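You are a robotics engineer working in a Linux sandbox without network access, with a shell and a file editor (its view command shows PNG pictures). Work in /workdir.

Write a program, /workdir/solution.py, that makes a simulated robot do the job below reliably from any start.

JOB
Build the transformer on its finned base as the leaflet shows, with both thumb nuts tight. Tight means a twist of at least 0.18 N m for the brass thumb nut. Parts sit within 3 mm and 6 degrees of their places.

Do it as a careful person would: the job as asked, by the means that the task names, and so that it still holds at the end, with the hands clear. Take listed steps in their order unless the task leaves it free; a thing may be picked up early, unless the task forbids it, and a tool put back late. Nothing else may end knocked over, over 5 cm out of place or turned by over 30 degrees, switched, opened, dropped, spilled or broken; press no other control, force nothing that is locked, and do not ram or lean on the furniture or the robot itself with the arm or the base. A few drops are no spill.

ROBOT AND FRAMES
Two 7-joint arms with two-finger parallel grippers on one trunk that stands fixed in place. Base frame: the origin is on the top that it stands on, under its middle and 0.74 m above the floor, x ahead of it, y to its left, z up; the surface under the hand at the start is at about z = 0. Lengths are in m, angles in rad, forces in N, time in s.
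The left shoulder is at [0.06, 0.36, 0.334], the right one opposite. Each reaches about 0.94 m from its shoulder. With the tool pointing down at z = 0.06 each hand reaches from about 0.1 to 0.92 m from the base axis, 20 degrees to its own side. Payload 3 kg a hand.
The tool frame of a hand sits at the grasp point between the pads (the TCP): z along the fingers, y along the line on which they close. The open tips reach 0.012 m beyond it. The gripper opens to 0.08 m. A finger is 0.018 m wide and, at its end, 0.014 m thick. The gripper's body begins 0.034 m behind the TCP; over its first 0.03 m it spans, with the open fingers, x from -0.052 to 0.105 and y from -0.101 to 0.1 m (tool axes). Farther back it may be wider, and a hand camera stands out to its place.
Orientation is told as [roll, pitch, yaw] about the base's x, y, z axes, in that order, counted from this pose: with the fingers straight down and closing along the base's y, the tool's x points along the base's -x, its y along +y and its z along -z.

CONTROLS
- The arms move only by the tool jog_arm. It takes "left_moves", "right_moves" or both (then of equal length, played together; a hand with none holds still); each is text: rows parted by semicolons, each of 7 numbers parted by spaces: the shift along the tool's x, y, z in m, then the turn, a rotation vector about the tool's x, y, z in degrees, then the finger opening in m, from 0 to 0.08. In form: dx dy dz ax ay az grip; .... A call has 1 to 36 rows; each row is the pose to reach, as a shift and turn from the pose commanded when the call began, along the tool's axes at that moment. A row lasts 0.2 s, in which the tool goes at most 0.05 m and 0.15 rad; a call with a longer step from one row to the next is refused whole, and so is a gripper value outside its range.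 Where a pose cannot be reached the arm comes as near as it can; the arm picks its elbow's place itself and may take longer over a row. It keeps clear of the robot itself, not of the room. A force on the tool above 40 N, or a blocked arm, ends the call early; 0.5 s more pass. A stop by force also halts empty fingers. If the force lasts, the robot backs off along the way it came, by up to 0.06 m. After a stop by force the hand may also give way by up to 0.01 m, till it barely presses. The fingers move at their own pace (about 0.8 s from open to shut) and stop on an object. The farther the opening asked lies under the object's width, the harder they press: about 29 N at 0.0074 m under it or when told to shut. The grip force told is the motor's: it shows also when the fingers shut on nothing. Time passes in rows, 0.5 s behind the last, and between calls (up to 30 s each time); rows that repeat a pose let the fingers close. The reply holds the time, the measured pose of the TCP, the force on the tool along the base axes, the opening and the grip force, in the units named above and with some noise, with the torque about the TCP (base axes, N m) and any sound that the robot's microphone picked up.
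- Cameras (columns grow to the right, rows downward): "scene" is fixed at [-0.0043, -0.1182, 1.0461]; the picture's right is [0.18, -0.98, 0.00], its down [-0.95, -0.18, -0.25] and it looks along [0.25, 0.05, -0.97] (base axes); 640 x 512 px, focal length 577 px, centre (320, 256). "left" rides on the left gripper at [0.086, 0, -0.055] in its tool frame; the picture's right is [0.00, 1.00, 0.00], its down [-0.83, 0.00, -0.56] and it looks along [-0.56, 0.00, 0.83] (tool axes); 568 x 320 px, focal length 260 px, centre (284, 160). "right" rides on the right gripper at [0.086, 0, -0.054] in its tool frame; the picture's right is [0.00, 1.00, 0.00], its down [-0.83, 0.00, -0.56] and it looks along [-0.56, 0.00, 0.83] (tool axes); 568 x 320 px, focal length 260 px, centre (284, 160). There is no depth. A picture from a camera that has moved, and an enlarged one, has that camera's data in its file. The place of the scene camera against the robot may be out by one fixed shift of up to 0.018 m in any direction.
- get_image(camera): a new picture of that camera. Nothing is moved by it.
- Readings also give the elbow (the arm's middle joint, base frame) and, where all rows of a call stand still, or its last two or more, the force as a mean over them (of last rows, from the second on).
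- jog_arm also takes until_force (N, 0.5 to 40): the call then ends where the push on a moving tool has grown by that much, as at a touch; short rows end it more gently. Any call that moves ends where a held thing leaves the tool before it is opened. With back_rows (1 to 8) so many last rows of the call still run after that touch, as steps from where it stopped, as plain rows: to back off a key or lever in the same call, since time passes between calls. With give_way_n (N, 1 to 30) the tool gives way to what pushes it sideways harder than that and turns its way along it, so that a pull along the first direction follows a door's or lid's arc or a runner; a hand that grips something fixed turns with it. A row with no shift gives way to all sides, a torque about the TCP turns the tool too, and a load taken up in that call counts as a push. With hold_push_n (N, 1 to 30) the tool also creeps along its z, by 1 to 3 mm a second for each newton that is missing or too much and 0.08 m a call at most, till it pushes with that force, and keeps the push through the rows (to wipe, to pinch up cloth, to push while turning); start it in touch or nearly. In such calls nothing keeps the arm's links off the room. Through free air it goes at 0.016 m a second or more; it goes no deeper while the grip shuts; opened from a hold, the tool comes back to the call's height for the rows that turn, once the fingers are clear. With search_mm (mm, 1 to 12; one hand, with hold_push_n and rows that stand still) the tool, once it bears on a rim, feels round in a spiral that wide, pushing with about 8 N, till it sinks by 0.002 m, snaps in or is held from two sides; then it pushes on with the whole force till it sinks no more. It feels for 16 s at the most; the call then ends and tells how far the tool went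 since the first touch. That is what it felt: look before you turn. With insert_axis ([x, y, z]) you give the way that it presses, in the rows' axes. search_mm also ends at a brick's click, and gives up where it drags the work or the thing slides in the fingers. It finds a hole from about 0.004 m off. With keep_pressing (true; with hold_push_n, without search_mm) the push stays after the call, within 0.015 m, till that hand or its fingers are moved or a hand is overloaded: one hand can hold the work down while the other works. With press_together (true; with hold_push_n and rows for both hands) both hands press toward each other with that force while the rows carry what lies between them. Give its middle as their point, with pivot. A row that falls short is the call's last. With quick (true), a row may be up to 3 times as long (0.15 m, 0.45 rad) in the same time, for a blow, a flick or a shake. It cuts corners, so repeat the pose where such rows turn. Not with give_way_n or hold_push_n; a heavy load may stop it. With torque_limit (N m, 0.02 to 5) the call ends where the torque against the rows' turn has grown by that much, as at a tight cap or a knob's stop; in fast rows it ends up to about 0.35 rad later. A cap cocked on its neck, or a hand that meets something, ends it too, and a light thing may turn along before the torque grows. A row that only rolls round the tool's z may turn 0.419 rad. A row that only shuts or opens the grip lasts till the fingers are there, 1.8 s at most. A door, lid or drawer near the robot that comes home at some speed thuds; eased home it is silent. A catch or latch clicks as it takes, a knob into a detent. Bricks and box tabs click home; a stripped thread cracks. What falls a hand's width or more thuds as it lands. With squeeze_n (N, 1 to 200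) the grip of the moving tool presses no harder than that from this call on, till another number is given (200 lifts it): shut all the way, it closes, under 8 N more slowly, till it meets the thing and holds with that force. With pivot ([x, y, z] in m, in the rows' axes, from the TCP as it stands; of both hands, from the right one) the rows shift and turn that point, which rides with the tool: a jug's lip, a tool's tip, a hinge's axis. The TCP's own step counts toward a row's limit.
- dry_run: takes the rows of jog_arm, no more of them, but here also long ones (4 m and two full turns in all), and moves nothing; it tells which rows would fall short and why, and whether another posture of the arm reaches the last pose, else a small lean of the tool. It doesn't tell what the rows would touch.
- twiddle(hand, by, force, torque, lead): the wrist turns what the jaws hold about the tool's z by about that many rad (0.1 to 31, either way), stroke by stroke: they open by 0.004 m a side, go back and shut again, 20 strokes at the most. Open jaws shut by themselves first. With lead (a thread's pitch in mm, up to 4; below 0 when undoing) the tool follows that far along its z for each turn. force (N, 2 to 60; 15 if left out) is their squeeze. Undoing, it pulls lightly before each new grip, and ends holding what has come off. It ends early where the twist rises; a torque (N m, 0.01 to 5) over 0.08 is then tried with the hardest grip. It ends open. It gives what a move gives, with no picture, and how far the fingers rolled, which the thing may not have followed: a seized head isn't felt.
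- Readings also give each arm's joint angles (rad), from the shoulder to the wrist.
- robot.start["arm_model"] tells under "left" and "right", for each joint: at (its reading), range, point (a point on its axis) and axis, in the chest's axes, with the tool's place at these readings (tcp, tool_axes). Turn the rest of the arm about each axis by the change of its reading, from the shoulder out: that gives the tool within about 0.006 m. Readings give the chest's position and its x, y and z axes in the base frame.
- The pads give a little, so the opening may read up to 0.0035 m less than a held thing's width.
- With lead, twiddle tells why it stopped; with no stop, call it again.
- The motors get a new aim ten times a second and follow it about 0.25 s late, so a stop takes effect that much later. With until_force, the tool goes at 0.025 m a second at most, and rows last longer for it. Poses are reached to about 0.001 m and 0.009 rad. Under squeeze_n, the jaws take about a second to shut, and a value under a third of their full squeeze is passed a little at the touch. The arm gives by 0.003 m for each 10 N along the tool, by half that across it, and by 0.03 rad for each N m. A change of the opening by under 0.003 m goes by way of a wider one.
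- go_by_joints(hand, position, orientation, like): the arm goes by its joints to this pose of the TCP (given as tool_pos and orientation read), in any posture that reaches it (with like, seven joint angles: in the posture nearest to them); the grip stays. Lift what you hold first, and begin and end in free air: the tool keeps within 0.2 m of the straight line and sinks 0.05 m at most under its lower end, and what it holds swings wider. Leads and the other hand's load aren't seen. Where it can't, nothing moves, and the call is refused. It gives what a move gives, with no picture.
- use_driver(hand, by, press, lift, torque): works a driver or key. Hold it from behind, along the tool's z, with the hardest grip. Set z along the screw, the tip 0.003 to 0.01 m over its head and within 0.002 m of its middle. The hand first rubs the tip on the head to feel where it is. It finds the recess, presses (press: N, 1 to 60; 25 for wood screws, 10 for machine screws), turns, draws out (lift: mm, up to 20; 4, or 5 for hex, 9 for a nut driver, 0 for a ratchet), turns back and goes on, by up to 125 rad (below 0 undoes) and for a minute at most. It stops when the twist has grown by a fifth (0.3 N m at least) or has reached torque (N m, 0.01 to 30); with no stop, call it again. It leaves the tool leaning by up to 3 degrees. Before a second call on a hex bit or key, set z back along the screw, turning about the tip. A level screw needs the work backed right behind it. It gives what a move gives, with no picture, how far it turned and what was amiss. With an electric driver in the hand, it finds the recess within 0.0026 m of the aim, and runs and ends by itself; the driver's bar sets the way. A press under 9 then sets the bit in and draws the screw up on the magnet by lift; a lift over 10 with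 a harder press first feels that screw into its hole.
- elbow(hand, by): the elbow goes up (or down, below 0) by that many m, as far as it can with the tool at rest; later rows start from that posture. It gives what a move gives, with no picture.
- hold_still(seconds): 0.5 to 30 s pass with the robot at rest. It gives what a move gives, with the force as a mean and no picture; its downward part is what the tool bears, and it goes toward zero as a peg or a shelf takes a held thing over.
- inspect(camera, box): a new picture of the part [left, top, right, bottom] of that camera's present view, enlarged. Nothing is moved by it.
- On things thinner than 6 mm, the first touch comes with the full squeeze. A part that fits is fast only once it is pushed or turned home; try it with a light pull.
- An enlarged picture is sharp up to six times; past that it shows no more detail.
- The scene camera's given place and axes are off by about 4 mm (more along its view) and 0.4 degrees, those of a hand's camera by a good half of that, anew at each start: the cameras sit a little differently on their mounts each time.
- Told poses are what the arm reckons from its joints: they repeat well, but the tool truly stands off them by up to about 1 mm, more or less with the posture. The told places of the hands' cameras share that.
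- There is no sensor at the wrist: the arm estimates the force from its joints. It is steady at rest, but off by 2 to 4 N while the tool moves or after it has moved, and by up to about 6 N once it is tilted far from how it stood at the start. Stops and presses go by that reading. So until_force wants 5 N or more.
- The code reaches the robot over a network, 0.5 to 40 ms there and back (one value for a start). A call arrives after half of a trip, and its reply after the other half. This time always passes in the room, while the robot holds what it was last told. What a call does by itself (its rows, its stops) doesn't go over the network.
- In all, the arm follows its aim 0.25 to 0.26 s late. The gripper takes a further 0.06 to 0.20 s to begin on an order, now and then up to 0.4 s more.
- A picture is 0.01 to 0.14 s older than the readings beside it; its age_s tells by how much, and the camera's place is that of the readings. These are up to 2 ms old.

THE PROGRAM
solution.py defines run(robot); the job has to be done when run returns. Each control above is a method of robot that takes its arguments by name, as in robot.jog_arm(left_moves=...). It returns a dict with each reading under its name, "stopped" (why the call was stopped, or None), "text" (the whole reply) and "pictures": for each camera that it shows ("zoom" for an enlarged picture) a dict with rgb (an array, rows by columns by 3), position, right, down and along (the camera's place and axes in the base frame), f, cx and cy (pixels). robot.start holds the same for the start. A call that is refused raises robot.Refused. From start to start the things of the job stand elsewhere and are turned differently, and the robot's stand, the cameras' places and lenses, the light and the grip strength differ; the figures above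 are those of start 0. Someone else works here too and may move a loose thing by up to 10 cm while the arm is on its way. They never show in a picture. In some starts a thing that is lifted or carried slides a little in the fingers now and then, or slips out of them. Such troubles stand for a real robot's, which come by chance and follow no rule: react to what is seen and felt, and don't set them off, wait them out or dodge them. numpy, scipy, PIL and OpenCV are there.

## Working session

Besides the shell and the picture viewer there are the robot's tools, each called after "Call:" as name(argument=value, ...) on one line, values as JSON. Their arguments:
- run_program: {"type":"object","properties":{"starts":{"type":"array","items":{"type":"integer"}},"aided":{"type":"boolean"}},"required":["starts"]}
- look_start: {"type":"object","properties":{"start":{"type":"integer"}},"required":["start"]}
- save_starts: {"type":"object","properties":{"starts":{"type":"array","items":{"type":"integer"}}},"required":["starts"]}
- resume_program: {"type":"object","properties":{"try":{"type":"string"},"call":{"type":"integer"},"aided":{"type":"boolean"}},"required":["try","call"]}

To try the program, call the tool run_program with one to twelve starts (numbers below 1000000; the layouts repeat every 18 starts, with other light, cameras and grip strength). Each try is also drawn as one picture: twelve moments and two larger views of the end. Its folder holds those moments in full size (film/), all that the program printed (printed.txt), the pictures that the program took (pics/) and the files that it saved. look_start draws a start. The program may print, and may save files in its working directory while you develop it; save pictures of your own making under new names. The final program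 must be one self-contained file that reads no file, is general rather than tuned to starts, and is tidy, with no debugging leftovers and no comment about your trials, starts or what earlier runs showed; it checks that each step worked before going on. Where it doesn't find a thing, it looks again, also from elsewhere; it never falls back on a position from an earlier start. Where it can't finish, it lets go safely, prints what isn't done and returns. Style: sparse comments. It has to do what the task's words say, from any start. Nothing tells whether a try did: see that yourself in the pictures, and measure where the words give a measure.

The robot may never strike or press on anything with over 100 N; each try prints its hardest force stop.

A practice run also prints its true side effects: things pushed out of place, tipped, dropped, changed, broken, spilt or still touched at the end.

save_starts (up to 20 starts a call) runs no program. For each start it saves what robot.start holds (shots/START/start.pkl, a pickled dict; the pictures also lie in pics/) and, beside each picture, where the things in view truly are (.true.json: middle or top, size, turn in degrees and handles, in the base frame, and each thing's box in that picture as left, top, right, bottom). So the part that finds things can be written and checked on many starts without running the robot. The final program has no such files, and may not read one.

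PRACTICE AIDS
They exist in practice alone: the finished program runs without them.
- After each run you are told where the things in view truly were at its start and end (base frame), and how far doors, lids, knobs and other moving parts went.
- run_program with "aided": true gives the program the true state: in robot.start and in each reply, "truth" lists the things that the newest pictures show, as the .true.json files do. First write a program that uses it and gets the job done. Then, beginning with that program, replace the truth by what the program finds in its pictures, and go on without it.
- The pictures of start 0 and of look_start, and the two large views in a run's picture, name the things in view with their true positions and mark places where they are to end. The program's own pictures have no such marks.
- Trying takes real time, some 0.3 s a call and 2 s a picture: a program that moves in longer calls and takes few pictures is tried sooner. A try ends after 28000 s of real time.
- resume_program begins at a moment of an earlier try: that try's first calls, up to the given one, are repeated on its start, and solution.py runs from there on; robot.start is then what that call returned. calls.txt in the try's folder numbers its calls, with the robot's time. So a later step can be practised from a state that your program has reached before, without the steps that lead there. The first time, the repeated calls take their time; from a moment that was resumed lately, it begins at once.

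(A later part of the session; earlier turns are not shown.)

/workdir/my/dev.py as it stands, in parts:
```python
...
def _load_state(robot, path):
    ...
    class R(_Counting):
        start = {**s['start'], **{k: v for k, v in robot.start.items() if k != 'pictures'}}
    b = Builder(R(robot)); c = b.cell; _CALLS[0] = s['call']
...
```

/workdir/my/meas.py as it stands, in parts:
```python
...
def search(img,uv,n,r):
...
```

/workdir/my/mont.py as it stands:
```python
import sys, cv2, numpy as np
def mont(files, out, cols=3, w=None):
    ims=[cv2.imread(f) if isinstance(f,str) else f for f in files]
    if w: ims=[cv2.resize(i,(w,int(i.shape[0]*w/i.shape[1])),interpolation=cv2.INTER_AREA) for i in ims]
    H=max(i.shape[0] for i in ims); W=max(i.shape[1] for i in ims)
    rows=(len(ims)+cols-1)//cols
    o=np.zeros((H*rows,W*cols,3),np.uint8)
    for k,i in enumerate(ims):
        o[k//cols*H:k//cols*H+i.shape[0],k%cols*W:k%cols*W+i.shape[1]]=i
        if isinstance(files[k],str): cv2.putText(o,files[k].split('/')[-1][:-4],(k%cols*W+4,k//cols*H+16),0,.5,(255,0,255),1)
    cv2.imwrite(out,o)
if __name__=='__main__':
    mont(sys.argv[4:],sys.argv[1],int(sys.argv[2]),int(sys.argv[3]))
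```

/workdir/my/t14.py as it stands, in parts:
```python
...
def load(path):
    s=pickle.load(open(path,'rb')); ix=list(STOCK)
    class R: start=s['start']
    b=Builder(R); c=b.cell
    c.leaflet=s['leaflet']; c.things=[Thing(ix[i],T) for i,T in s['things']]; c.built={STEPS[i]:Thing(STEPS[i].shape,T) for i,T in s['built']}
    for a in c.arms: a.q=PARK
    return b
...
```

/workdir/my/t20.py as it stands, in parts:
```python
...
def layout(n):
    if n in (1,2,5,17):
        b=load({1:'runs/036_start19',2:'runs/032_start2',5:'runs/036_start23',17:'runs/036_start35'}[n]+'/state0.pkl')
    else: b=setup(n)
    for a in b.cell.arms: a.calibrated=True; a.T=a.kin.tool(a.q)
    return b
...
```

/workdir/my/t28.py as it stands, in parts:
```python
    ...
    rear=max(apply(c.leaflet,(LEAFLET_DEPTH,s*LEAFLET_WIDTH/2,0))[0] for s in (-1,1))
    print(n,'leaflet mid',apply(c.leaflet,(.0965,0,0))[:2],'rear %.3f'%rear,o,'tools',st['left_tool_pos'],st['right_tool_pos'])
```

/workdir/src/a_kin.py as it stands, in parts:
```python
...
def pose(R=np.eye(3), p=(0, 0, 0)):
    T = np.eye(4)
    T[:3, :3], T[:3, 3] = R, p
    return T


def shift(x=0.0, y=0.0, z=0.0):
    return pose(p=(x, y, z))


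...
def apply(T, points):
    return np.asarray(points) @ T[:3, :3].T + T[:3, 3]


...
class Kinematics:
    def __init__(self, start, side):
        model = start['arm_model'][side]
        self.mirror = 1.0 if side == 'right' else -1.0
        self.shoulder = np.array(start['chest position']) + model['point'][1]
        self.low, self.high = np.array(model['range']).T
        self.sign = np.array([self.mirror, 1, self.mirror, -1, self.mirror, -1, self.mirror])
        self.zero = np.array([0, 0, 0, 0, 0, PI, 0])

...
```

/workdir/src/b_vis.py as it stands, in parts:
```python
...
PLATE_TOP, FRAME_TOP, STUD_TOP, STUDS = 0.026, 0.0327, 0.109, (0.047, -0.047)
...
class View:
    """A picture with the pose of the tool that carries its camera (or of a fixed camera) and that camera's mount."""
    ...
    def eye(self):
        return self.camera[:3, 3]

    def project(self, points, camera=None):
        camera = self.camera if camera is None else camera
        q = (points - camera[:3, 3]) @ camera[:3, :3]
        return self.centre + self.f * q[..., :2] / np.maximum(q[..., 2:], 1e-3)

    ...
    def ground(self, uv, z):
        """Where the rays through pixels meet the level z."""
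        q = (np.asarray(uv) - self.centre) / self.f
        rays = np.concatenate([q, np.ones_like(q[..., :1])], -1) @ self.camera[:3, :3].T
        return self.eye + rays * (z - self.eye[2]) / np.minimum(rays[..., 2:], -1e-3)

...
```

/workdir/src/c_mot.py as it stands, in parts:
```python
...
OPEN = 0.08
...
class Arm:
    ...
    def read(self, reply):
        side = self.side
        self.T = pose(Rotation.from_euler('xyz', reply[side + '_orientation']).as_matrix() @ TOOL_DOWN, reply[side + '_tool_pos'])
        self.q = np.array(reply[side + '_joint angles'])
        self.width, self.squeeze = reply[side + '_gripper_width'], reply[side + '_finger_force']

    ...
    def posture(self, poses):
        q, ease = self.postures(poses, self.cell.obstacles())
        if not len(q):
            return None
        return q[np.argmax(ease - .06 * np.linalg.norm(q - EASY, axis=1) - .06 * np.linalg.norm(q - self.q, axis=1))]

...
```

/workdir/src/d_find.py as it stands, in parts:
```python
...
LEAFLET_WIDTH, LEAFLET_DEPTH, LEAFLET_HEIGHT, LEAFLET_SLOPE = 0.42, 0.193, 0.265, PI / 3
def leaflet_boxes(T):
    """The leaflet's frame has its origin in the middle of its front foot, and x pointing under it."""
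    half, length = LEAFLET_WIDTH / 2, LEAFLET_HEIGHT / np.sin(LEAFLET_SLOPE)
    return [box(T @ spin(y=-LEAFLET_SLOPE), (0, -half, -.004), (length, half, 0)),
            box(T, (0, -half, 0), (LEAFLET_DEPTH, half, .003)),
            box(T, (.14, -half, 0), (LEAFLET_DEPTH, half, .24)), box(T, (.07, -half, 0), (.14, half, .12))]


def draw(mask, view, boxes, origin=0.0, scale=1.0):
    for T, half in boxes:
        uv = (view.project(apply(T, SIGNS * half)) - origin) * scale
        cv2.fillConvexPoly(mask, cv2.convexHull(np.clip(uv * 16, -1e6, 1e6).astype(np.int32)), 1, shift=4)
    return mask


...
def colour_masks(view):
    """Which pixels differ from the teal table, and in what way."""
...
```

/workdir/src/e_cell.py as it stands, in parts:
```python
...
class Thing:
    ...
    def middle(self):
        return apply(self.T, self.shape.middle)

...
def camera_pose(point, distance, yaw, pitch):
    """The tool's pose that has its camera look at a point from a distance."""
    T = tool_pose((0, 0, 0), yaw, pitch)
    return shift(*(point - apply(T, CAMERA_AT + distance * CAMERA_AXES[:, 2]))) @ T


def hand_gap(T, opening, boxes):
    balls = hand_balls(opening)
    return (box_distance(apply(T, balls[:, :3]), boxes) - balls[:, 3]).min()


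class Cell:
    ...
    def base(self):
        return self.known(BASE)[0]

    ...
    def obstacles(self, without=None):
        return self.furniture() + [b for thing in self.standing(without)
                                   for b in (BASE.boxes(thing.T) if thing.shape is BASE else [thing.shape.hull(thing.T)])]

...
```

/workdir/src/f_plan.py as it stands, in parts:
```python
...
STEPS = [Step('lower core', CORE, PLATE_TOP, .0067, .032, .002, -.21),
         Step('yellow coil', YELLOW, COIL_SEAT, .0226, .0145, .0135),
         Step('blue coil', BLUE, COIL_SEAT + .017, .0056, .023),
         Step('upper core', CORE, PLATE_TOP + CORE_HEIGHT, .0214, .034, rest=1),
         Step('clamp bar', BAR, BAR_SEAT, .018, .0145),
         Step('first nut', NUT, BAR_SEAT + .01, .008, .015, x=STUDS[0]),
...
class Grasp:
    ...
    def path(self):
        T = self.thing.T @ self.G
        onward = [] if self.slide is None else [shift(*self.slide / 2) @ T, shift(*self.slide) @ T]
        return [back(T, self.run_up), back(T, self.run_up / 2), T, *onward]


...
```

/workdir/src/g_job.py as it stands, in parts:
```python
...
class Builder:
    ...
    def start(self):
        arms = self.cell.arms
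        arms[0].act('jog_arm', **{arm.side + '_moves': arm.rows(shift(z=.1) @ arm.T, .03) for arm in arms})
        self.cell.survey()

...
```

```bash
cd /workdir && cp -r src src_old6 && cat my/t20.py && cat my/ed.py && ls my
```

```text
exec(open('my/t14.py').read().split("if __name__")[0])
import glob
t5=open('my/t5.py').read(); exec(t5[t5.index('def setup'):t5.index('def chain')])
def layout(n):
    if n in (1,2,5,17):
        b=load({1:'runs/036_start19',2:'runs/032_start2',5:'runs/036_start23',17:'runs/036_start35'}[n]+'/state0.pkl')
    else: b=setup(n)
    for a in b.cell.arms: a.calibrated=True; a.T=a.kin.tool(a.q)
    return b
def goto(arm,poses):
    q=arm.posture(poses)
    if q is None: raise Trouble('beyond')
    o=arm.other; pq=o.parking(poses[-1])
    if np.abs(o.q-pq).max()>.15: o.route(pq); o.q=pq
    n=len(arm.route(q)); arm.q=q; return n
def chain_(b,step,routes=False):
    s=''
    for _ in range(5):
        g=b.planner.plan(step); p=b.planner
        s+=g.arm.side[0]+'%.1f'%g.merit+('' if p.least_ease>.3 else '!%.2f'%p.least_ease)
        if routes: s+='/%d'%goto(g.arm,g.path())
        if g.slide is not None:
            s+='(%s %s by %s)'%("drag",show(g.thing.T@g.G@pose(TOOL_DOWN)),g.slide[:2].round(2)); g.thing.T=shift(*g.slide)@g.thing.T; continue
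        pl=g.place
        if pl is None:
            seat,e=p.best_seat(g.arm,step,inv(step.grasp)); s+='' if e>.5 else '~%.2f'%e
            if routes:
                b.cell.things.remove(g.thing); g.arm.load=g.thing; g.arm.in_hand=inv(g.G)
                try: s+='/%d'%goto(g.arm,p.seat_path(step,seat,inv(step.grasp)))
                finally: g.arm.load=None; b.cell.things.append(g.thing)
            return g.thing,s
        s+='(%s -> %s)'%(show(g.thing.T@g.G@pose(TOOL_DOWN)),show(pl.thing.T@g.G@pose(TOOL_DOWN))) if step is not STEPS[0] and step is not STEPS[3] or abs((g.thing.T@g.G)[2,2])>.9 else '(turn)'
        g.thing.T=pl.rest
    raise Trouble('loop '+s)
def whole(b,routes=False):
    c=b.cell; out=[]; t=time.time()
    for step in STEPS:
        try:
            if not c.known(step.shape): out.append('-'); continue
            th,s=chain_(b,step,routes)
            c.things.remove(th); c.built[step]=Thing(step.shape,step.seat); out.append(s)
        except Trouble as e: out.append('FAIL(%s: %s)'%(step.name,e))
    return ' | '.join(out)+' %.0fs'%(time.time()-t)
def one(i): return '%d: '%i+whole(layout(i),True)
if __name__=='__main__':
    from multiprocessing import Pool
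    with Pool(2) as p:
        for o in p.imap(one,[int(a) for a in sys.argv[1:]] or range(18)): print(o,flush=True)
def sub(path, old, new, count=1):
    path='/workdir/src/'+path
    s = open(path).read()
    assert s.count(old) >= 1, (path, old)
    open(path, 'w').write(s.replace(old, new, count))
def between(path, a, b, new):
    path='/workdir/src/'+path
    s = open(path).read()
    i = s.index(a); j = s.index(b, i) if b else len(s)
    open(path, 'w').write(s[:i] + new + s[j:])
A,B,C,D,E,P,G='a_kin.py b_vis.py c_mot.py d_find.py e_cell.py f_plan.py g_job.py'.split()
a.png
b.png
dev.py
devlib.py
e1.py
e2.py
e3.py
e4.py
e5.py
e6.py
e7.py
e8.py
e9.py
ed.py
fl.py
k1.py
k2.py
k3.py
k4.py
k5.py
k6.py
m1.py
m2.py
m3.py
m4.py
m5.py
m6.py
meas.py
mont.py
ov0.png
ov1.png
ov2.png
p1.py
p2.py
p3.py
p4.py
p5.py
p6.py
p7.py
p8.py
p9.py
p_survey.py
replay.py
showlog.py
t1.py
t10.py
t11.py
t12.py
t12.txt
t13.py
t14.py
t15.py
t16.py
t17.py
t18.py
t19.py
t2.py
t20.py
t21.py
t22.py
t23.py
t24.py
t25.py
t26.py
t27.py
t28.py
t3.py
t30.py
t31.py
t32.py
t33.py
t34.py
t34.txt
t34b.txt
t35.py
t36.py
t37.py
t4.py
t5.py
t5.txt
t6.py
t7.py
t8.py
t9.py
v1.py
v2.py
```

```bash
cd /workdir && cat my/t14.py | head -30; sed -n '/^def setup/,/^def chain/p' my/t5.py; cat > my/t38.py <<'E'
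exec(open('my/t20.py').read().split("if __name__")[0])
def count(b,arm,dist=.24):
    c=b.cell; out=''
    for yaw,pitch,aside in ((-1.6, 0, .05), (-.8, .5, -.07), (0, 0, 0), (.8, .5, .07), (1.6, 0, -.05)):
        heading = np.arctan2(*(c.base.middle - arm.kin.shoulder)[1::-1]); ok='.'
        for i,spare in enumerate((0, -.3, .3, -.6, .6)):
            T = camera_pose(apply(c.base.T, (0, 0, PLATE_TOP)), dist, heading / 2 + yaw + spare, pitch) @ shift(y=aside)
            if hand_gap(T, OPEN, c.obstacles()) <= .025: ok='g'; continue
            if arm.posture([T]) is not None: ok=str(i); break
        out+=ok
    return out
for n in range(18):
    b=layout(n); c=b.cell
    r=[count(b,a) for a in c.arms]
    for s in STEPS[:6]: c.built[s]=Thing(s.shape,s.seat)
    print(n,c.base.middle.round(2),r,[count(b,a) for a in c.arms],[count(b,a,.3) for a in c.arms])
E
OMP_NUM_THREADS=1 python3 my/t38.py
```

```text
import pickle,sys,json,time,os
exec(''.join(open('src/'+f).read() for f in sorted(os.listdir('src'))))
np.set_printoptions(precision=3,suppress=True,linewidth=220)
def show(T): return '[%.0f %.0f %.0f|%.0f %.0f %.0f]' % (*T[:3, 3] * 1e3, *np.degrees(Rotation.from_matrix(T[:3, :3]).as_euler('xyz')))
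def load(path):
    s=pickle.load(open(path,'rb')); ix=list(STOCK)
    class R: start=s['start']
    b=Builder(R); c=b.cell
    c.leaflet=s['leaflet']; c.things=[Thing(ix[i],T) for i,T in s['things']]; c.built={STEPS[i]:Thing(STEPS[i].shape,T) for i,T in s['built']}
    for a in c.arms: a.q=PARK
    return b
if __name__=='__main__':
    b=load('runs/032_start7/state2.pkl'); c=b.cell
    for t in c.things: print(t.shape.name,show(t.T))
    g,pl=b.planner.plan(STEPS[2]); arm=g.arm
    poses=[back(g.thing.T@g.G,d) for d in (g.run_up,g.run_up/2,0)]
    q,e=arm.postures(poses,c.obstacles()); print(q,e)
    q=arm.posture(poses); print(q, arm.gaps(q[None],c.obstacles(),arm.carried(),arm.other.bulk()))
    cen,r=arm.kin.balls(q,arm.carried()); print('post',(box_distance(cen[0],POST)-r).round(3)); 
    o=arm.other.bulk(); print('other',(np.linalg.norm(cen[0][:,None]-o[0],axis=2)-r[:,None]-o[1]).min(1).round(3))
    t=time.time()
    try: print(arm.route(q))
    except Trouble as e: print(e)
    print(time.time()-t)
def setup(i):
    class R: start=pickle.load(open(f'shots/{i}/start.pkl','rb'))
    b=Builder(R); c=b.cell
    for t in json.load(open(f'shots/{i}/pics/000_scene.true.json'))['things']:
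        T=flat(*t['centre'][:2],np.radians(t['yaw']))
        if t['name']=='leaflet': c.leaflet=T@spin(z=PI/2)@shift(-.0965); continue
        sh={'transformer base':BASE,'ferrite core':CORE,'clamp bar':BAR,'brass thumb nut':NUT}.get(t['name']) or (YELLOW if t['size'][2]<.02 else BLUE)
        c.things.append(Thing(sh,T@sh.rests[1 if t['tilt'] else 0]))
    for a in c.arms: a.q=PARK
    return b
def chain(b,step):Traceback (most recent call last):
  File "/workdir/my/t38.py", line 1, in <module>
    exec(open('my/t20.py').read().split("if __name__")[0])
    ~~~~^^^^^^^^^^^^^^^^^^^^^^^^^^^^^^^^^^^^^^^^^^^^^^^^^^
  File "<string>", line 1
    exec(open('my/t14.py').read().split("
                                        ^
SyntaxError: unterminated string literal (detected at line 1)
```

```bash
cd /workdir && sed -i "1s/.*/_s=open('my\/t20.py').read(); exec(_s[:_s.rindex('if __name__')])/" my/t38.py && OMP_NUM_THREADS=1 python3 my/t38.py
```

```text
0 [ 0.26 -0.13  0.05] ['00000', '02.00'] ['00000', '02.00'] ['02000', '00.00']
1 [ 0.16 -0.12  0.05] ['0.101', '.4.3.'] ['0.101', '.4.3.'] ['0.104', '04.34']
2 [0.37 0.18 0.05] ['00.00', '00000'] ['00.00', '00000'] ['00.00', '00000']
3 [0.2  0.1  0.05] ['10.10', '00010'] ['10.10', '00010'] ['10.10', '00030']
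4 [ 0.25 -0.14  0.05] ['02000', '02.02'] ['02000', '02.02'] ['02000', '02.00']
5 [0.24 0.23 0.05] ['.0.3.', '000.0'] ['.0.3.', '000.0'] ['.0.34', '100.0']
6 [0.26 0.14 0.05] ['10.10', '00010'] ['10.10', '00010'] ['00.10', '00010']
7 [0.19 0.07 0.05] ['00.10', '00010'] ['00.10', '00010'] ['00.00', '00030']
8 [0.34 0.17 0.05] ['00.00', '00000'] ['00.00', '00000'] ['00.00', '00000']
9 [ 0.19 -0.09  0.05] ['03000', '02.02'] ['03000', '02.02'] ['04000', '02.02']
10 [ 0.27 -0.03  0.05] ['00000', '00000'] ['00000', '00000'] ['00000', '00000']
11 [0.31 0.02 0.05] ['00000', '00000'] ['00000', '00000'] ['00000', '00000']
12 [0.36 0.02 0.05] ['00000', '00000'] ['00000', '00000'] ['00000', '00000']
13 [0.27 0.04 0.05] ['00000', '00000'] ['00000', '00000'] ['00200', '00000']
14 [ 0.23 -0.14  0.05] ['04000', '02.04'] ['04000', '02.04'] ['0.000', '02.02']
15 [ 0.24 -0.01  0.05] ['00000', '00000'] ['00000', '00000'] ['00000', '00000']
16 [0.28 0.1  0.05] ['00.00', '00000'] ['00.00', '00000'] ['00.00', '00000']
17 [0.26 0.06 0.05] ['00400', '00000'] ['00400', '00000'] ['00400', '00000']
```

```bash
cd /workdir && cat > my/t38.py <<'E'
_s=open('my/t20.py').read(); exec(_s[:_s.rindex('if __name__')])
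import itertools
def count(b,arm):
    c=b.cell; out=[]
    for yaw,pitch,aside in ((-1.6, 0, .05), (-.8, .5, -.07), (0, 0, 0), (.8, .5, .07), (1.6, 0, -.05)):
        heading = np.arctan2(*(c.base.middle - arm.kin.shoulder)[1::-1]); ok='none'
        for distance,lean,spare in itertools.product((.24,.3),(0,.35,-.35),(0, -.3, .3, -.6, .6)):
            T = camera_pose(apply(c.base.T, (0, 0, PLATE_TOP)), distance, heading / 2 + yaw + spare, pitch+lean) @ shift(y=aside)
            if hand_gap(T, OPEN, c.obstacles()) <= .025: continue
            if arm.posture([T]) is not None: ok='%.1f/%.2f%s'%(yaw+spare,pitch+lean,'*' if distance>.25 else ''); break
        out.append(ok)
    return ' '.join(out)
for n in range(18):
    b=layout(n); c=b.cell
    for s in STEPS[:6]: c.built[s]=Thing(s.shape,s.seat)
    print(n,c.base.middle.round(2),[count(b,a) for a in c.arms])
E
OMP_NUM_THREADS=1 python3 my/t38.py
```

```text
0 [ 0.26 -0.13  0.05] ['-1.6/0.00 -0.8/0.50 0.0/0.00 0.8/0.50 1.6/0.00', '-1.6/0.00 -0.5/0.50 0.0/0.35 0.8/0.50 1.6/0.00']
1 [ 0.16 -0.12  0.05] ['-1.6/0.00 -0.8/0.15 -0.3/0.00 0.8/0.50 1.3/0.00', '-1.6/-0.35 -0.2/0.50 0.3/0.35 0.2/0.50 1.6/0.35']
2 [0.37 0.18 0.05] ['-1.6/0.00 -0.8/0.50 0.0/0.35 0.8/0.50 1.6/0.00', '-1.6/0.00 -0.8/0.50 0.0/0.00 0.8/0.50 1.6/0.00']
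3 [0.2  0.1  0.05] ['-1.9/0.00 -0.8/0.50 0.0/0.35 0.5/0.50 1.6/0.00', '-1.6/0.00 -0.8/0.50 0.0/0.00 0.5/0.50 1.6/0.00']
4 [ 0.25 -0.14  0.05] ['-1.6/0.00 -0.5/0.50 0.0/0.00 0.8/0.50 1.6/0.00', '-1.6/0.00 -0.5/0.50 0.0/0.35 0.8/0.50 1.9/0.00']
5 [0.24 0.23 0.05] ['-2.2/-0.35 -0.8/0.50 none 0.2/0.50 1.6/-0.35', '-1.6/0.00 -0.8/0.50 0.0/0.00 1.4/0.15 1.6/0.00']
6 [0.26 0.14 0.05] ['-1.9/0.00 -0.8/0.50 0.0/0.35 0.5/0.50 1.6/0.00', '-1.6/0.00 -0.8/0.50 0.0/0.00 0.5/0.50 1.6/0.00']
7 [0.19 0.07 0.05] ['-1.6/0.00 -0.8/0.50 0.0/0.35 0.5/0.50 1.6/0.00', '-1.6/0.00 -0.8/0.50 0.0/0.00 0.5/0.50 1.6/0.00']
8 [0.34 0.17 0.05] ['-1.6/0.00 -0.8/0.50 0.0/0.35 0.8/0.50 1.6/0.00', '-1.6/0.00 -0.8/0.50 0.0/0.00 0.8/0.50 1.6/0.00']
9 [ 0.19 -0.09  0.05] ['-1.6/0.00 -1.4/0.50 0.0/0.00 0.8/0.50 1.6/0.00', '-1.6/0.00 -0.5/0.50 0.0/0.35 0.8/0.50 1.9/0.00']
10 [ 0.27 -0.03  0.05] ['-1.6/0.00 -0.8/0.50 0.0/0.00 0.8/0.50 1.6/0.00', '-1.6/0.00 -0.8/0.50 0.0/0.00 0.8/0.50 1.6/0.00']
11 [0.31 0.02 0.05] ['-1.6/0.00 -0.8/0.50 0.0/0.00 0.8/0.50 1.6/0.00', '-1.6/0.00 -0.8/0.50 0.0/0.00 0.8/0.50 1.6/0.00']
12 [0.36 0.02 0.05] ['-1.6/0.00 -0.8/0.50 0.0/0.00 0.8/0.50 1.6/0.00', '-1.6/0.00 -0.8/0.50 0.0/0.00 0.8/0.50 1.6/0.00']
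13 [0.27 0.04 0.05] ['-1.6/0.00 -0.8/0.50 0.0/0.00 0.8/0.50 1.6/0.00', '-1.6/0.00 -0.8/0.50 0.0/0.00 0.8/0.50 1.6/0.00']
14 [ 0.23 -0.14  0.05] ['-1.6/0.00 -0.2/0.50 0.0/0.00 0.8/0.50 1.6/0.00', '-1.6/0.00 -0.5/0.50 0.0/0.35 0.8/0.50 2.2/0.00']
15 [ 0.24 -0.01  0.05] ['-1.6/0.00 -0.8/0.50 0.0/0.00 0.8/0.50 1.6/0.00', '-1.6/0.00 -0.8/0.50 0.0/0.00 0.8/0.50 1.6/0.00']
16 [0.28 0.1  0.05] ['-1.6/0.00 -0.8/0.50 0.0/0.35 0.8/0.50 1.6/0.00', '-1.6/0.00 -0.8/0.50 0.0/0.00 0.8/0.50 1.6/0.00']
17 [0.26 0.06 0.05] ['-1.6/0.00 -0.8/0.50 0.6/0.00 0.8/0.50 1.6/0.00', '-1.6/0.00 -0.8/0.50 0.0/0.00 0.8/0.50 1.6/0.00']
```

```bash
cd /workdir && cat > my/t39.py <<'E'
_s=open('my/t20.py').read(); exec(_s[:_s.rindex('if __name__')])
def pic(path):
    j=json.load(open(path[:-4]+'.json')); rgb=cv2.imread(path)[:,:,::-1].copy()
    return j,rgb
def mk(p): return View(p,pose(np.c_[p['right'],p['down'],p['along']],p['position']))
if __name__=='__main__':
  for n in range(18):
    s=pickle.load(open(f'shots/{n}/start.pkl','rb')); b=layout(n); c=b.cell
    rear=max(apply(c.leaflet, (LEAFLET_DEPTH, k * LEAFLET_WIDTH / 2, 0))[0] for k in (-1, 1))
    out=[]
    for name,p in s['pictures'].items():
        v=mk(p); m=colour_masks(v)['any']
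        hid=draw(np.zeros(m.shape,np.uint8),v,leaflet_boxes(c.leaflet))>0
        paint=np.where(hid,0,2*m-1).astype(np.float32)
        xs=np.arange(.5,.85,.002); ys=np.arange(-.7,.7,.01)
        X,Y=np.meshgrid(xs,ys,indexing='ij')
        def at(d): return cv2.remap(paint,v.project(np.stack([X+d,Y,0*X],-1)).astype(np.float32),None,cv2.INTER_LINEAR)
        sc=(np.minimum(at(.004),-at(-.004)).clip(0)+np.minimum(at(.02),-at(-.02)).clip(0)).sum(1)/2
        out.append('%s %.3f (%d)'%(name,xs[sc>=sc.max()-1].mean(),sc.max()))
    print(n,'rear %.3f'%rear,out)
E
OMP_NUM_THREADS=1 python3 my/t39.py; cat runs/047_start133/pics/000_right.json
```

```text
0 rear 0.626 ['scene 0.603 (30)', 'right 0.675 (46)', 'left 0.543 (1)']
1 rear 0.694 ['scene 0.731 (51)', 'right 0.727 (46)', 'left 0.723 (28)']
2 rear 0.675 ['scene 0.719 (10)', 'right 0.725 (54)', 'left 0.722 (29)']
3 rear 0.605 ['scene 0.519 (19)', 'right 0.626 (25)', 'left 0.623 (41)']
4 rear 0.703 ['scene 0.720 (37)', 'right 0.730 (45)', 'left 0.725 (3)']
5 rear 0.683 ['scene 0.707 (22)', 'right 0.728 (37)', 'left 0.728 (47)']
6 rear 0.608 ['scene 0.664 (46)', 'right 0.672 (30)', 'left 0.677 (54)']
7 rear 0.581 ['scene 0.620 (23)', 'right 0.624 (44)', 'left 0.627 (41)']
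8 rear 0.662 ['scene 0.729 (41)', 'right 0.722 (51)', 'left 0.726 (27)']
9 rear 0.709 ['scene 0.674 (1)', 'right 0.721 (41)', 'left 0.723 (29)']
10 rear 0.637 ['scene 0.607 (20)', 'right 0.676 (53)', 'left 0.676 (5)']
11 rear 0.632 ['scene 0.731 (32)', 'right 0.726 (68)', 'left 0.727 (14)']
12 rear 0.675 ['scene 0.703 (29)', 'right 0.725 (48)', 'left 0.723 (25)']
13 rear 0.679 ['scene 0.736 (40)', 'right 0.726 (61)', 'left 0.719 (11)']
14 rear 0.680 ['scene 0.722 (10)', 'right 0.723 (36)', 'left 0.730 (49)']
15 rear 0.704 ['scene 0.712 (43)', 'right 0.724 (40)', 'left 0.723 (47)']
16 rear 0.709 ['scene 0.634 (14)', 'right 0.727 (46)', 'left 0.726 (40)']
17 rear 0.721 ['scene 0.726 (7)', 'right 0.724 (38)', 'left 0.728 (59)']
{"position": [0.455, -0.1447, 0.3503], "right": [-0.0022, 1.0, -0.0007], "down": [0.8273, 0.0022, 0.5617], "along": [0.5617, 0.0006, -0.8273], "f": 259.8, "cx": 284.0, "cy": 160.0, "age_s": 0.019}
```

```bash
cd /workdir && cat > my/t40.py <<'E'
_s=open('my/t39.py').read(); exec(_s[:_s.rindex('if __name__')])
for n,wall,name,col in ((7,.625,'right',100),(1,.725,'right',60),(11,.725,'right',60),(6,.675,'left',500),(10,.675,'right',60)):
    s=pickle.load(open(f'shots/{n}/start.pkl','rb')); v=mk(s['pictures'][name])
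    g=v.image[:,col-10:col+10].mean((1,2)); d=np.abs(np.gradient(g))
    rows=[r for r in range(2,318) if d[r]>1.8 and d[r]>=d[r-1] and d[r]>d[r+1]]
    print(n,'eye',v.eye)
    for r in rows:
        p=v.ground((col,r),0)-v.eye
        ray=np.r_[(np.array([col,r])-v.centre)/v.f,1]@v.camera[:3,:3].T
        print('  row',r,'%.1f'%d[r],'z at wall-d:',[round(float(v.eye[2]+ray[2]*(wall-dd-v.eye[0])/ray[0]),3) for dd in (0,.01,.02,.03)])
E
OMP_NUM_THREADS=1 python3 my/t40.py; python3 my/mont.py my/a.png 2 640 shots/7/pics/000_right.png shots/1/pics/000_right.png shots/6/pics/000_left.png shots/1/pics/000_scene.png
```

```text
7 eye [ 0.369 -0.169  0.372]
  row 150 3.2 z at wall-d: [-0.036, -0.02, -0.004, 0.012]
  row 160 15.2 z at wall-d: [-0.003, 0.012, 0.027, 0.041]
  row 166 2.7 z at wall-d: [0.015, 0.029, 0.043, 0.057]
  row 170 2.8 z at wall-d: [0.027, 0.04, 0.054, 0.067]
  row 175 1.8 z at wall-d: [0.04, 0.053, 0.066, 0.079]
  row 184 15.7 z at wall-d: [0.063, 0.075, 0.087, 0.099]
  row 212 17.6 z at wall-d: [0.122, 0.132, 0.141, 0.151]
  row 216 11.7 z at wall-d: [0.129, 0.139, 0.148, 0.158]
  row 222 2.2 z at wall-d: [0.14, 0.149, 0.158, 0.167]
  row 226 23.3 z at wall-d: [0.146, 0.155, 0.164, 0.173]
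  row 230 4.1 z at wall-d: [0.153, 0.161, 0.17, 0.178]
  row 232 3.9 z at wall-d: [0.156, 0.164, 0.173, 0.181]
  row 235 3.9 z at wall-d: [0.161, 0.169, 0.177, 0.185]
  row 272 3.4 z at wall-d: [0.21, 0.216, 0.223, 0.229]
  row 278 3.0 z at wall-d: [0.217, 0.223, 0.229, 0.235]
  row 283 3.6 z at wall-d: [0.222, 0.228, 0.234, 0.24]
  row 299 2.3 z at wall-d: [0.239, 0.244, 0.249, 0.254]
1 eye [ 0.435 -0.368  0.4  ]
  row 207 3.6 z at wall-d: [0.105, 0.115, 0.125, 0.135]
  row 217 4.5 z at wall-d: [0.126, 0.135, 0.145, 0.154]
  row 220 5.5 z at wall-d: [0.132, 0.141, 0.15, 0.159]
  row 228 4.5 z at wall-d: [0.147, 0.156, 0.164, 0.173]
  row 233 2.1 z at wall-d: [0.156, 0.164, 0.173, 0.181]
11 eye [ 0.504 -0.29   0.311]
  row 151 3.8 z at wall-d: [-0.036, -0.02, -0.005, 0.011]
  row 156 6.0 z at wall-d: [-0.022, -0.007, 0.008, 0.023]
  row 162 4.0 z at wall-d: [-0.006, 0.009, 0.023, 0.037]
  row 169 1.9 z at wall-d: [0.012, 0.025, 0.039, 0.052]
  row 172 2.8 z at wall-d: [0.019, 0.032, 0.045, 0.059]
  row 175 3.5 z at wall-d: [0.026, 0.039, 0.052, 0.065]
  row 185 2.4 z at wall-d: [0.047, 0.059, 0.071, 0.083]
  row 188 2.0 z at wall-d: [0.053, 0.065, 0.077, 0.088]
  row 194 25.3 z at wall-d: [0.065, 0.076, 0.087, 0.098]
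  row 234 19.0 z at wall-d: [0.128, 0.136, 0.144, 0.153]
  row 239 10.0 z at wall-d: [0.134, 0.142, 0.15, 0.158]
  row 245 3.8 z at wall-d: [0.142, 0.149, 0.157, 0.165]
  row 251 32.8 z at wall-d: [0.149, 0.156, 0.164, 0.171]
  row 255 5.7 z at wall-d: [0.154, 0.161, 0.168, 0.175]
  row 259 3.9 z at wall-d: [0.158, 0.165, 0.172, 0.179]
  row 299 4.8 z at wall-d: [0.196, 0.202, 0.207, 0.212]
  row 304 5.2 z at wall-d: [0.2, 0.205, 0.21, 0.215]
  row 308 5.6 z at wall-d: [0.204, 0.209, 0.213, 0.218]
6 eye [0.528 0.33  0.312]
  row 100 2.4 z at wall-d: [-0.064, -0.039, -0.013, 0.013]
  row 105 3.9 z at wall-d: [-0.045, -0.02, 0.004, 0.028]
  row 109 4.5 z at wall-d: [-0.03, -0.007, 0.016, 0.04]
  row 115 4.7 z at wall-d: [-0.01, 0.012, 0.034, 0.056]
  row 119 25.6 z at wall-d: [0.002, 0.023, 0.045, 0.066]
  row 124 5.0 z at wall-d: [0.017, 0.037, 0.057, 0.077]
  row 137 18.3 z at wall-d: [0.05, 0.068, 0.086, 0.104]
  row 171 10.7 z at wall-d: [0.116, 0.129, 0.142, 0.156]
  row 176 4.9 z at wall-d: [0.123, 0.136, 0.149, 0.162]
  row 181 2.2 z at wall-d: [0.131, 0.143, 0.155, 0.168]
  row 186 3.9 z at wall-d: [0.137, 0.149, 0.161, 0.173]
  row 190 4.0 z at wall-d: [0.143, 0.154, 0.166, 0.177]
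  row 194 30.1 z at wall-d: [0.148, 0.159, 0.17, 0.181]
  row 198 9.2 z at wall-d: [0.153, 0.164, 0.175, 0.185]
  row 203 4.6 z at wall-d: [0.159, 0.169, 0.18, 0.19]
  row 209 1.9 z at wall-d: [0.165, 0.175, 0.185, 0.195]
  row 317 4.9 z at wall-d: [0.245, 0.25, 0.254, 0.259]
10 eye [ 0.341 -0.304  0.347]
  row 170 2.0 z at wall-d: [-0.103, -0.089, -0.076, -0.062]
  row 177 2.3 z at wall-d: [-0.078, -0.066, -0.053, -0.04]
  row 186 2.5 z at wall-d: [-0.05, -0.038, -0.026, -0.014]
  row 189 1.8 z at wall-d: [-0.04, -0.029, -0.017, -0.006]
  row 229 5.1 z at wall-d: [0.059, 0.068, 0.077, 0.085]
  row 245 2.0 z at wall-d: [0.091, 0.098, 0.106, 0.114]
  row 252 4.8 z at wall-d: [0.103, 0.111, 0.118, 0.125]
  row 268 19.1 z at wall-d: [0.13, 0.136, 0.143, 0.149]
  row 273 8.8 z at wall-d: [0.137, 0.144, 0.15, 0.156]
  row 275 9.0 z at wall-d: [0.14, 0.147, 0.153, 0.159]
  row 280 34.5 z at wall-d: [0.148, 0.154, 0.16, 0.166]
  row 285 6.4 z at wall-d: [0.155, 0.161, 0.166, 0.172]
  row 289 4.9 z at wall-d: [0.16, 0.166, 0.171, 0.177]
  row 298 7.1 z at wall-d: [0.172, 0.177, 0.183, 0.188]
  row 304 7.1 z at wall-d: [0.18, 0.185, 0.19, 0.195]
  row 307 7.1 z at wall-d: [0.183, 0.188, 0.193, 0.198]
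```

View /workdir/my/a.png

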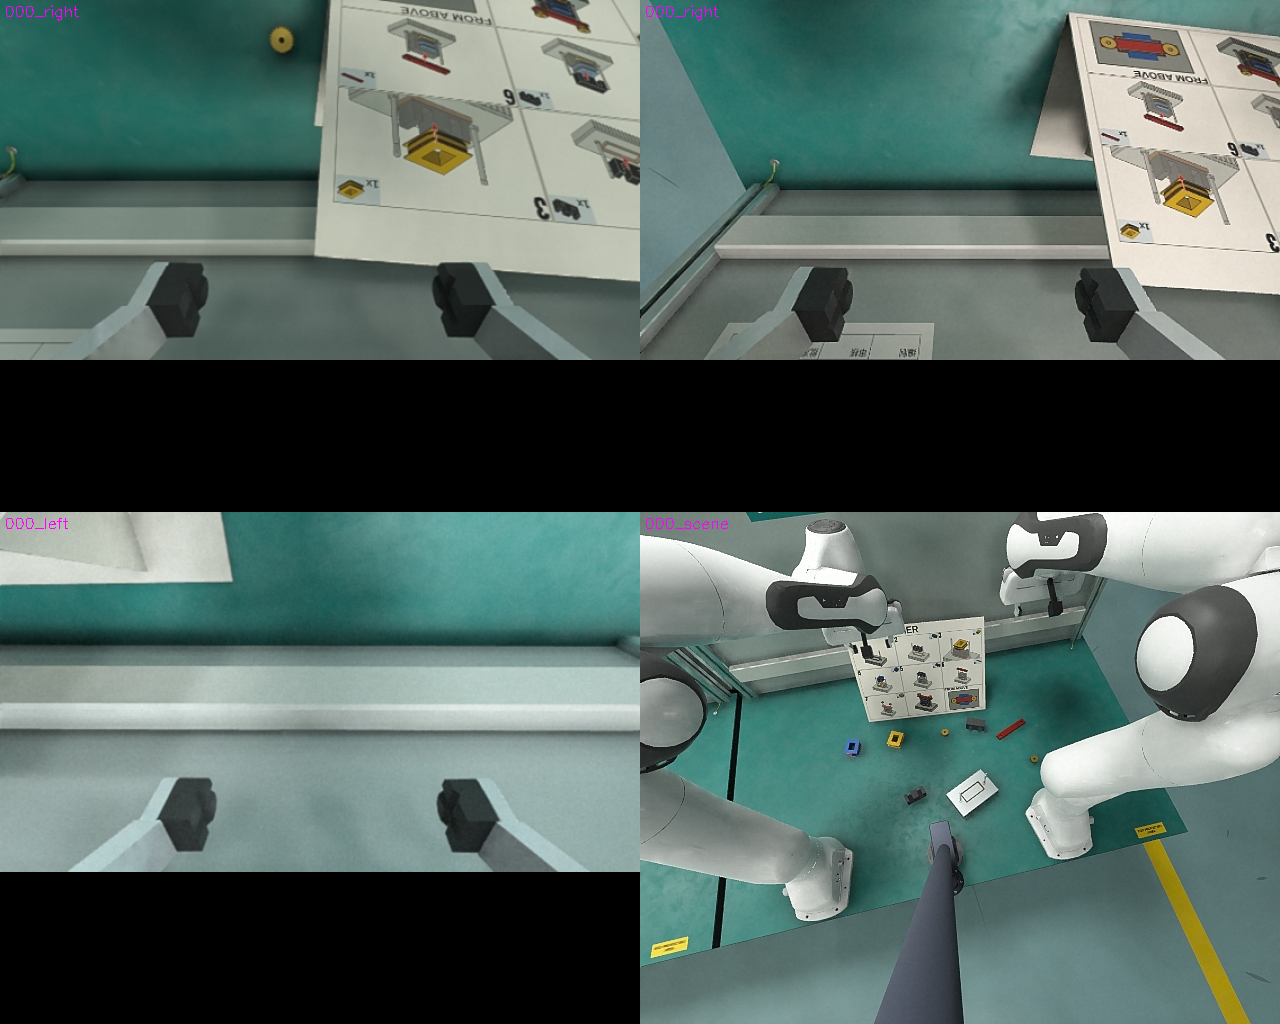

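```bash
cd /workdir && cat > my/t41.py <<'E'
import glob,re,numpy as np
for f in sorted(glob.glob('runs/0[3-9]*/dev.txt')):
    L=open(f).read().split('\n')
    for i,l in enumerate(L):
        if 'left the tool' in l and ' p [' in l:
            p=np.array([float(x) for x in re.search(r' p \[([^\]]*)\]',l).group(1).split()])
            kind=l.split()[3]+' '+l.split()[4]
            name=next((m.split('>> recover ')[1].strip() for m in L[i:i+8] if '>> recover' in m),'?')
            nx=next((m for m in L[i:] if '<< plan' in m),None)
            q=np.array([float(x) for x in re.search(r"'\[([^|]*)\|",nx).group(1).split()]) if nx else None
            print(f.split('/')[1],name,kind,p.round(),None if q is None else (q.round(),round(np.linalg.norm((q-p)[:2]))))
E
python3 my/t41.py
```

```text
Traceback (most recent call last):
  File "/workdir/my/t41.py", line 8, in <module>
    name=next((m.split('>> recover ')[1].strip() for m in L[i:i+8] if '>> recover' in m),'?')
  File "/workdir/my/t41.py", line 8, in <genexpr>
    name=next((m.split('>> recover ')[1].strip() for m in L[i:i+8] if '>> recover' in m),'?')
               ~~~~~~~~~~~~~~~~~~~~~~^^^
IndexError: list index out of range
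```

```bash
cd /workdir && sed -i "s/m.split('>> recover ')\[1\]/m.split('>> recover')[1]/" my/t41.py && python3 my/t41.py
```

```text
032_start9  jog_arm pick<g [368. -56. 155.] (array([368., -56.,   0.]), 1)
033_start2 ? jog_arm <module><_run_code [352. 131. 116.] None
036_start24 blue coil jog_arm pick<g [361. 349. 164.] (array([353., 356.,   0.]), 11)
036_start25 lower core jog_arm pick<g [282. -36. 131.] (array([303., -35.,   0.]), 20)
036_start30 blue coil jog_arm pick<g [265. 290. 154.] (array([241., 304.,  22.]), 28)
038_start53 yellow coil go_by_joints go<lay_down [439. 385. 149.] (array([501., 402.,   0.]), 65)
038_start53 yellow coil jog_arm pick<g [502. 402. 154.] (array([425., 382.,   0.]), 79)
041_start61 yellow coil jog_arm pick<g [291. 243. 154.] (array([338., 280.,  26.]), 60)
041_start61 yellow coil jog_arm pick<g [343. 274. 182.] (array([421., 270.,  22.]), 78)
041_start61 yellow coil jog_arm pick<g [439. 335. 118.] (array([425., 275.,  22.]), 61)
041_start61 blue coil jog_arm pick<g [ 25. 127.  72.] (array([ 12., 109.,   0.]), 22)
044_start40 yellow coil jog_arm pick<g [208.  40. 155.] (array([87., 35.,  0.]), 121)
044_start40 blue coil jog_arm pick<g [311. 280. 134.] (array([311., 279.,   0.]), 2)
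044_start40 blue coil go_by_joints go<lay_down [361.  99. 157.] (array([373., 221.,   0.]), 122)
044_start42 second nut go_by_joints go<insert [ 433. -122.  181.] (array([ 422., -208.,    0.]), 87)
044_start42 second nut jog_arm pick<g [ 422. -238.  144.] (array([ 420., -219.,    0.]), 20)
044_start49 second nut jog_arm pick<g [ 177. -120.  108.] (array([ 200., -113.,    0.]), 24)
045_start107 yellow coil go_by_joints go<lay_down [239. 264. 151.] (array([192., 218.,   0.]), 66)
045_start107 first nut jog_arm pick<g [ 212. -111.  137.] (array([ 319., -228.,    0.]), 158)
045_start108 yellow coil jog_arm pick<g [453. 291. 114.] (array([499., 348.,   0.]), 73)
045_start108 yellow coil go_by_joints go<insert [440. 180. 215.] (array([419., 242.,   0.]), 65)
045_start108 yellow coil go_by_joints go<insert [457. 272. 228.] (array([441., 299.,   0.]), 31)
045_start108 upper core jog_arm pick<g [ 315. -271.  172.] (array([ 258., -268.,    0.]), 57)
045_start49 first nut jog_arm pick<g [ 178. -102.  142.] (array([381., -26.,   0.]), 216)
047_start125 yellow coil jog_arm pick<g [289. 342. 137.] (array([286., 343.,   0.]), 3)
047_start125 clamp bar jog_arm pick<g [ 220. -176.  155.] (array([ 229., -137.,    0.]), 40)
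047_start125 clamp bar go_by_joints go<insert [276. -83. 166.] (array([ 232., -102.,   10.]), 48)
047_start133 first nut jog_arm pick<g [ 424. -258.  119.] (array([ 298., -453.,    0.]), 232)
047_start133 second nut go_by_joints go<insert [ 488. -230.  273.] None
```

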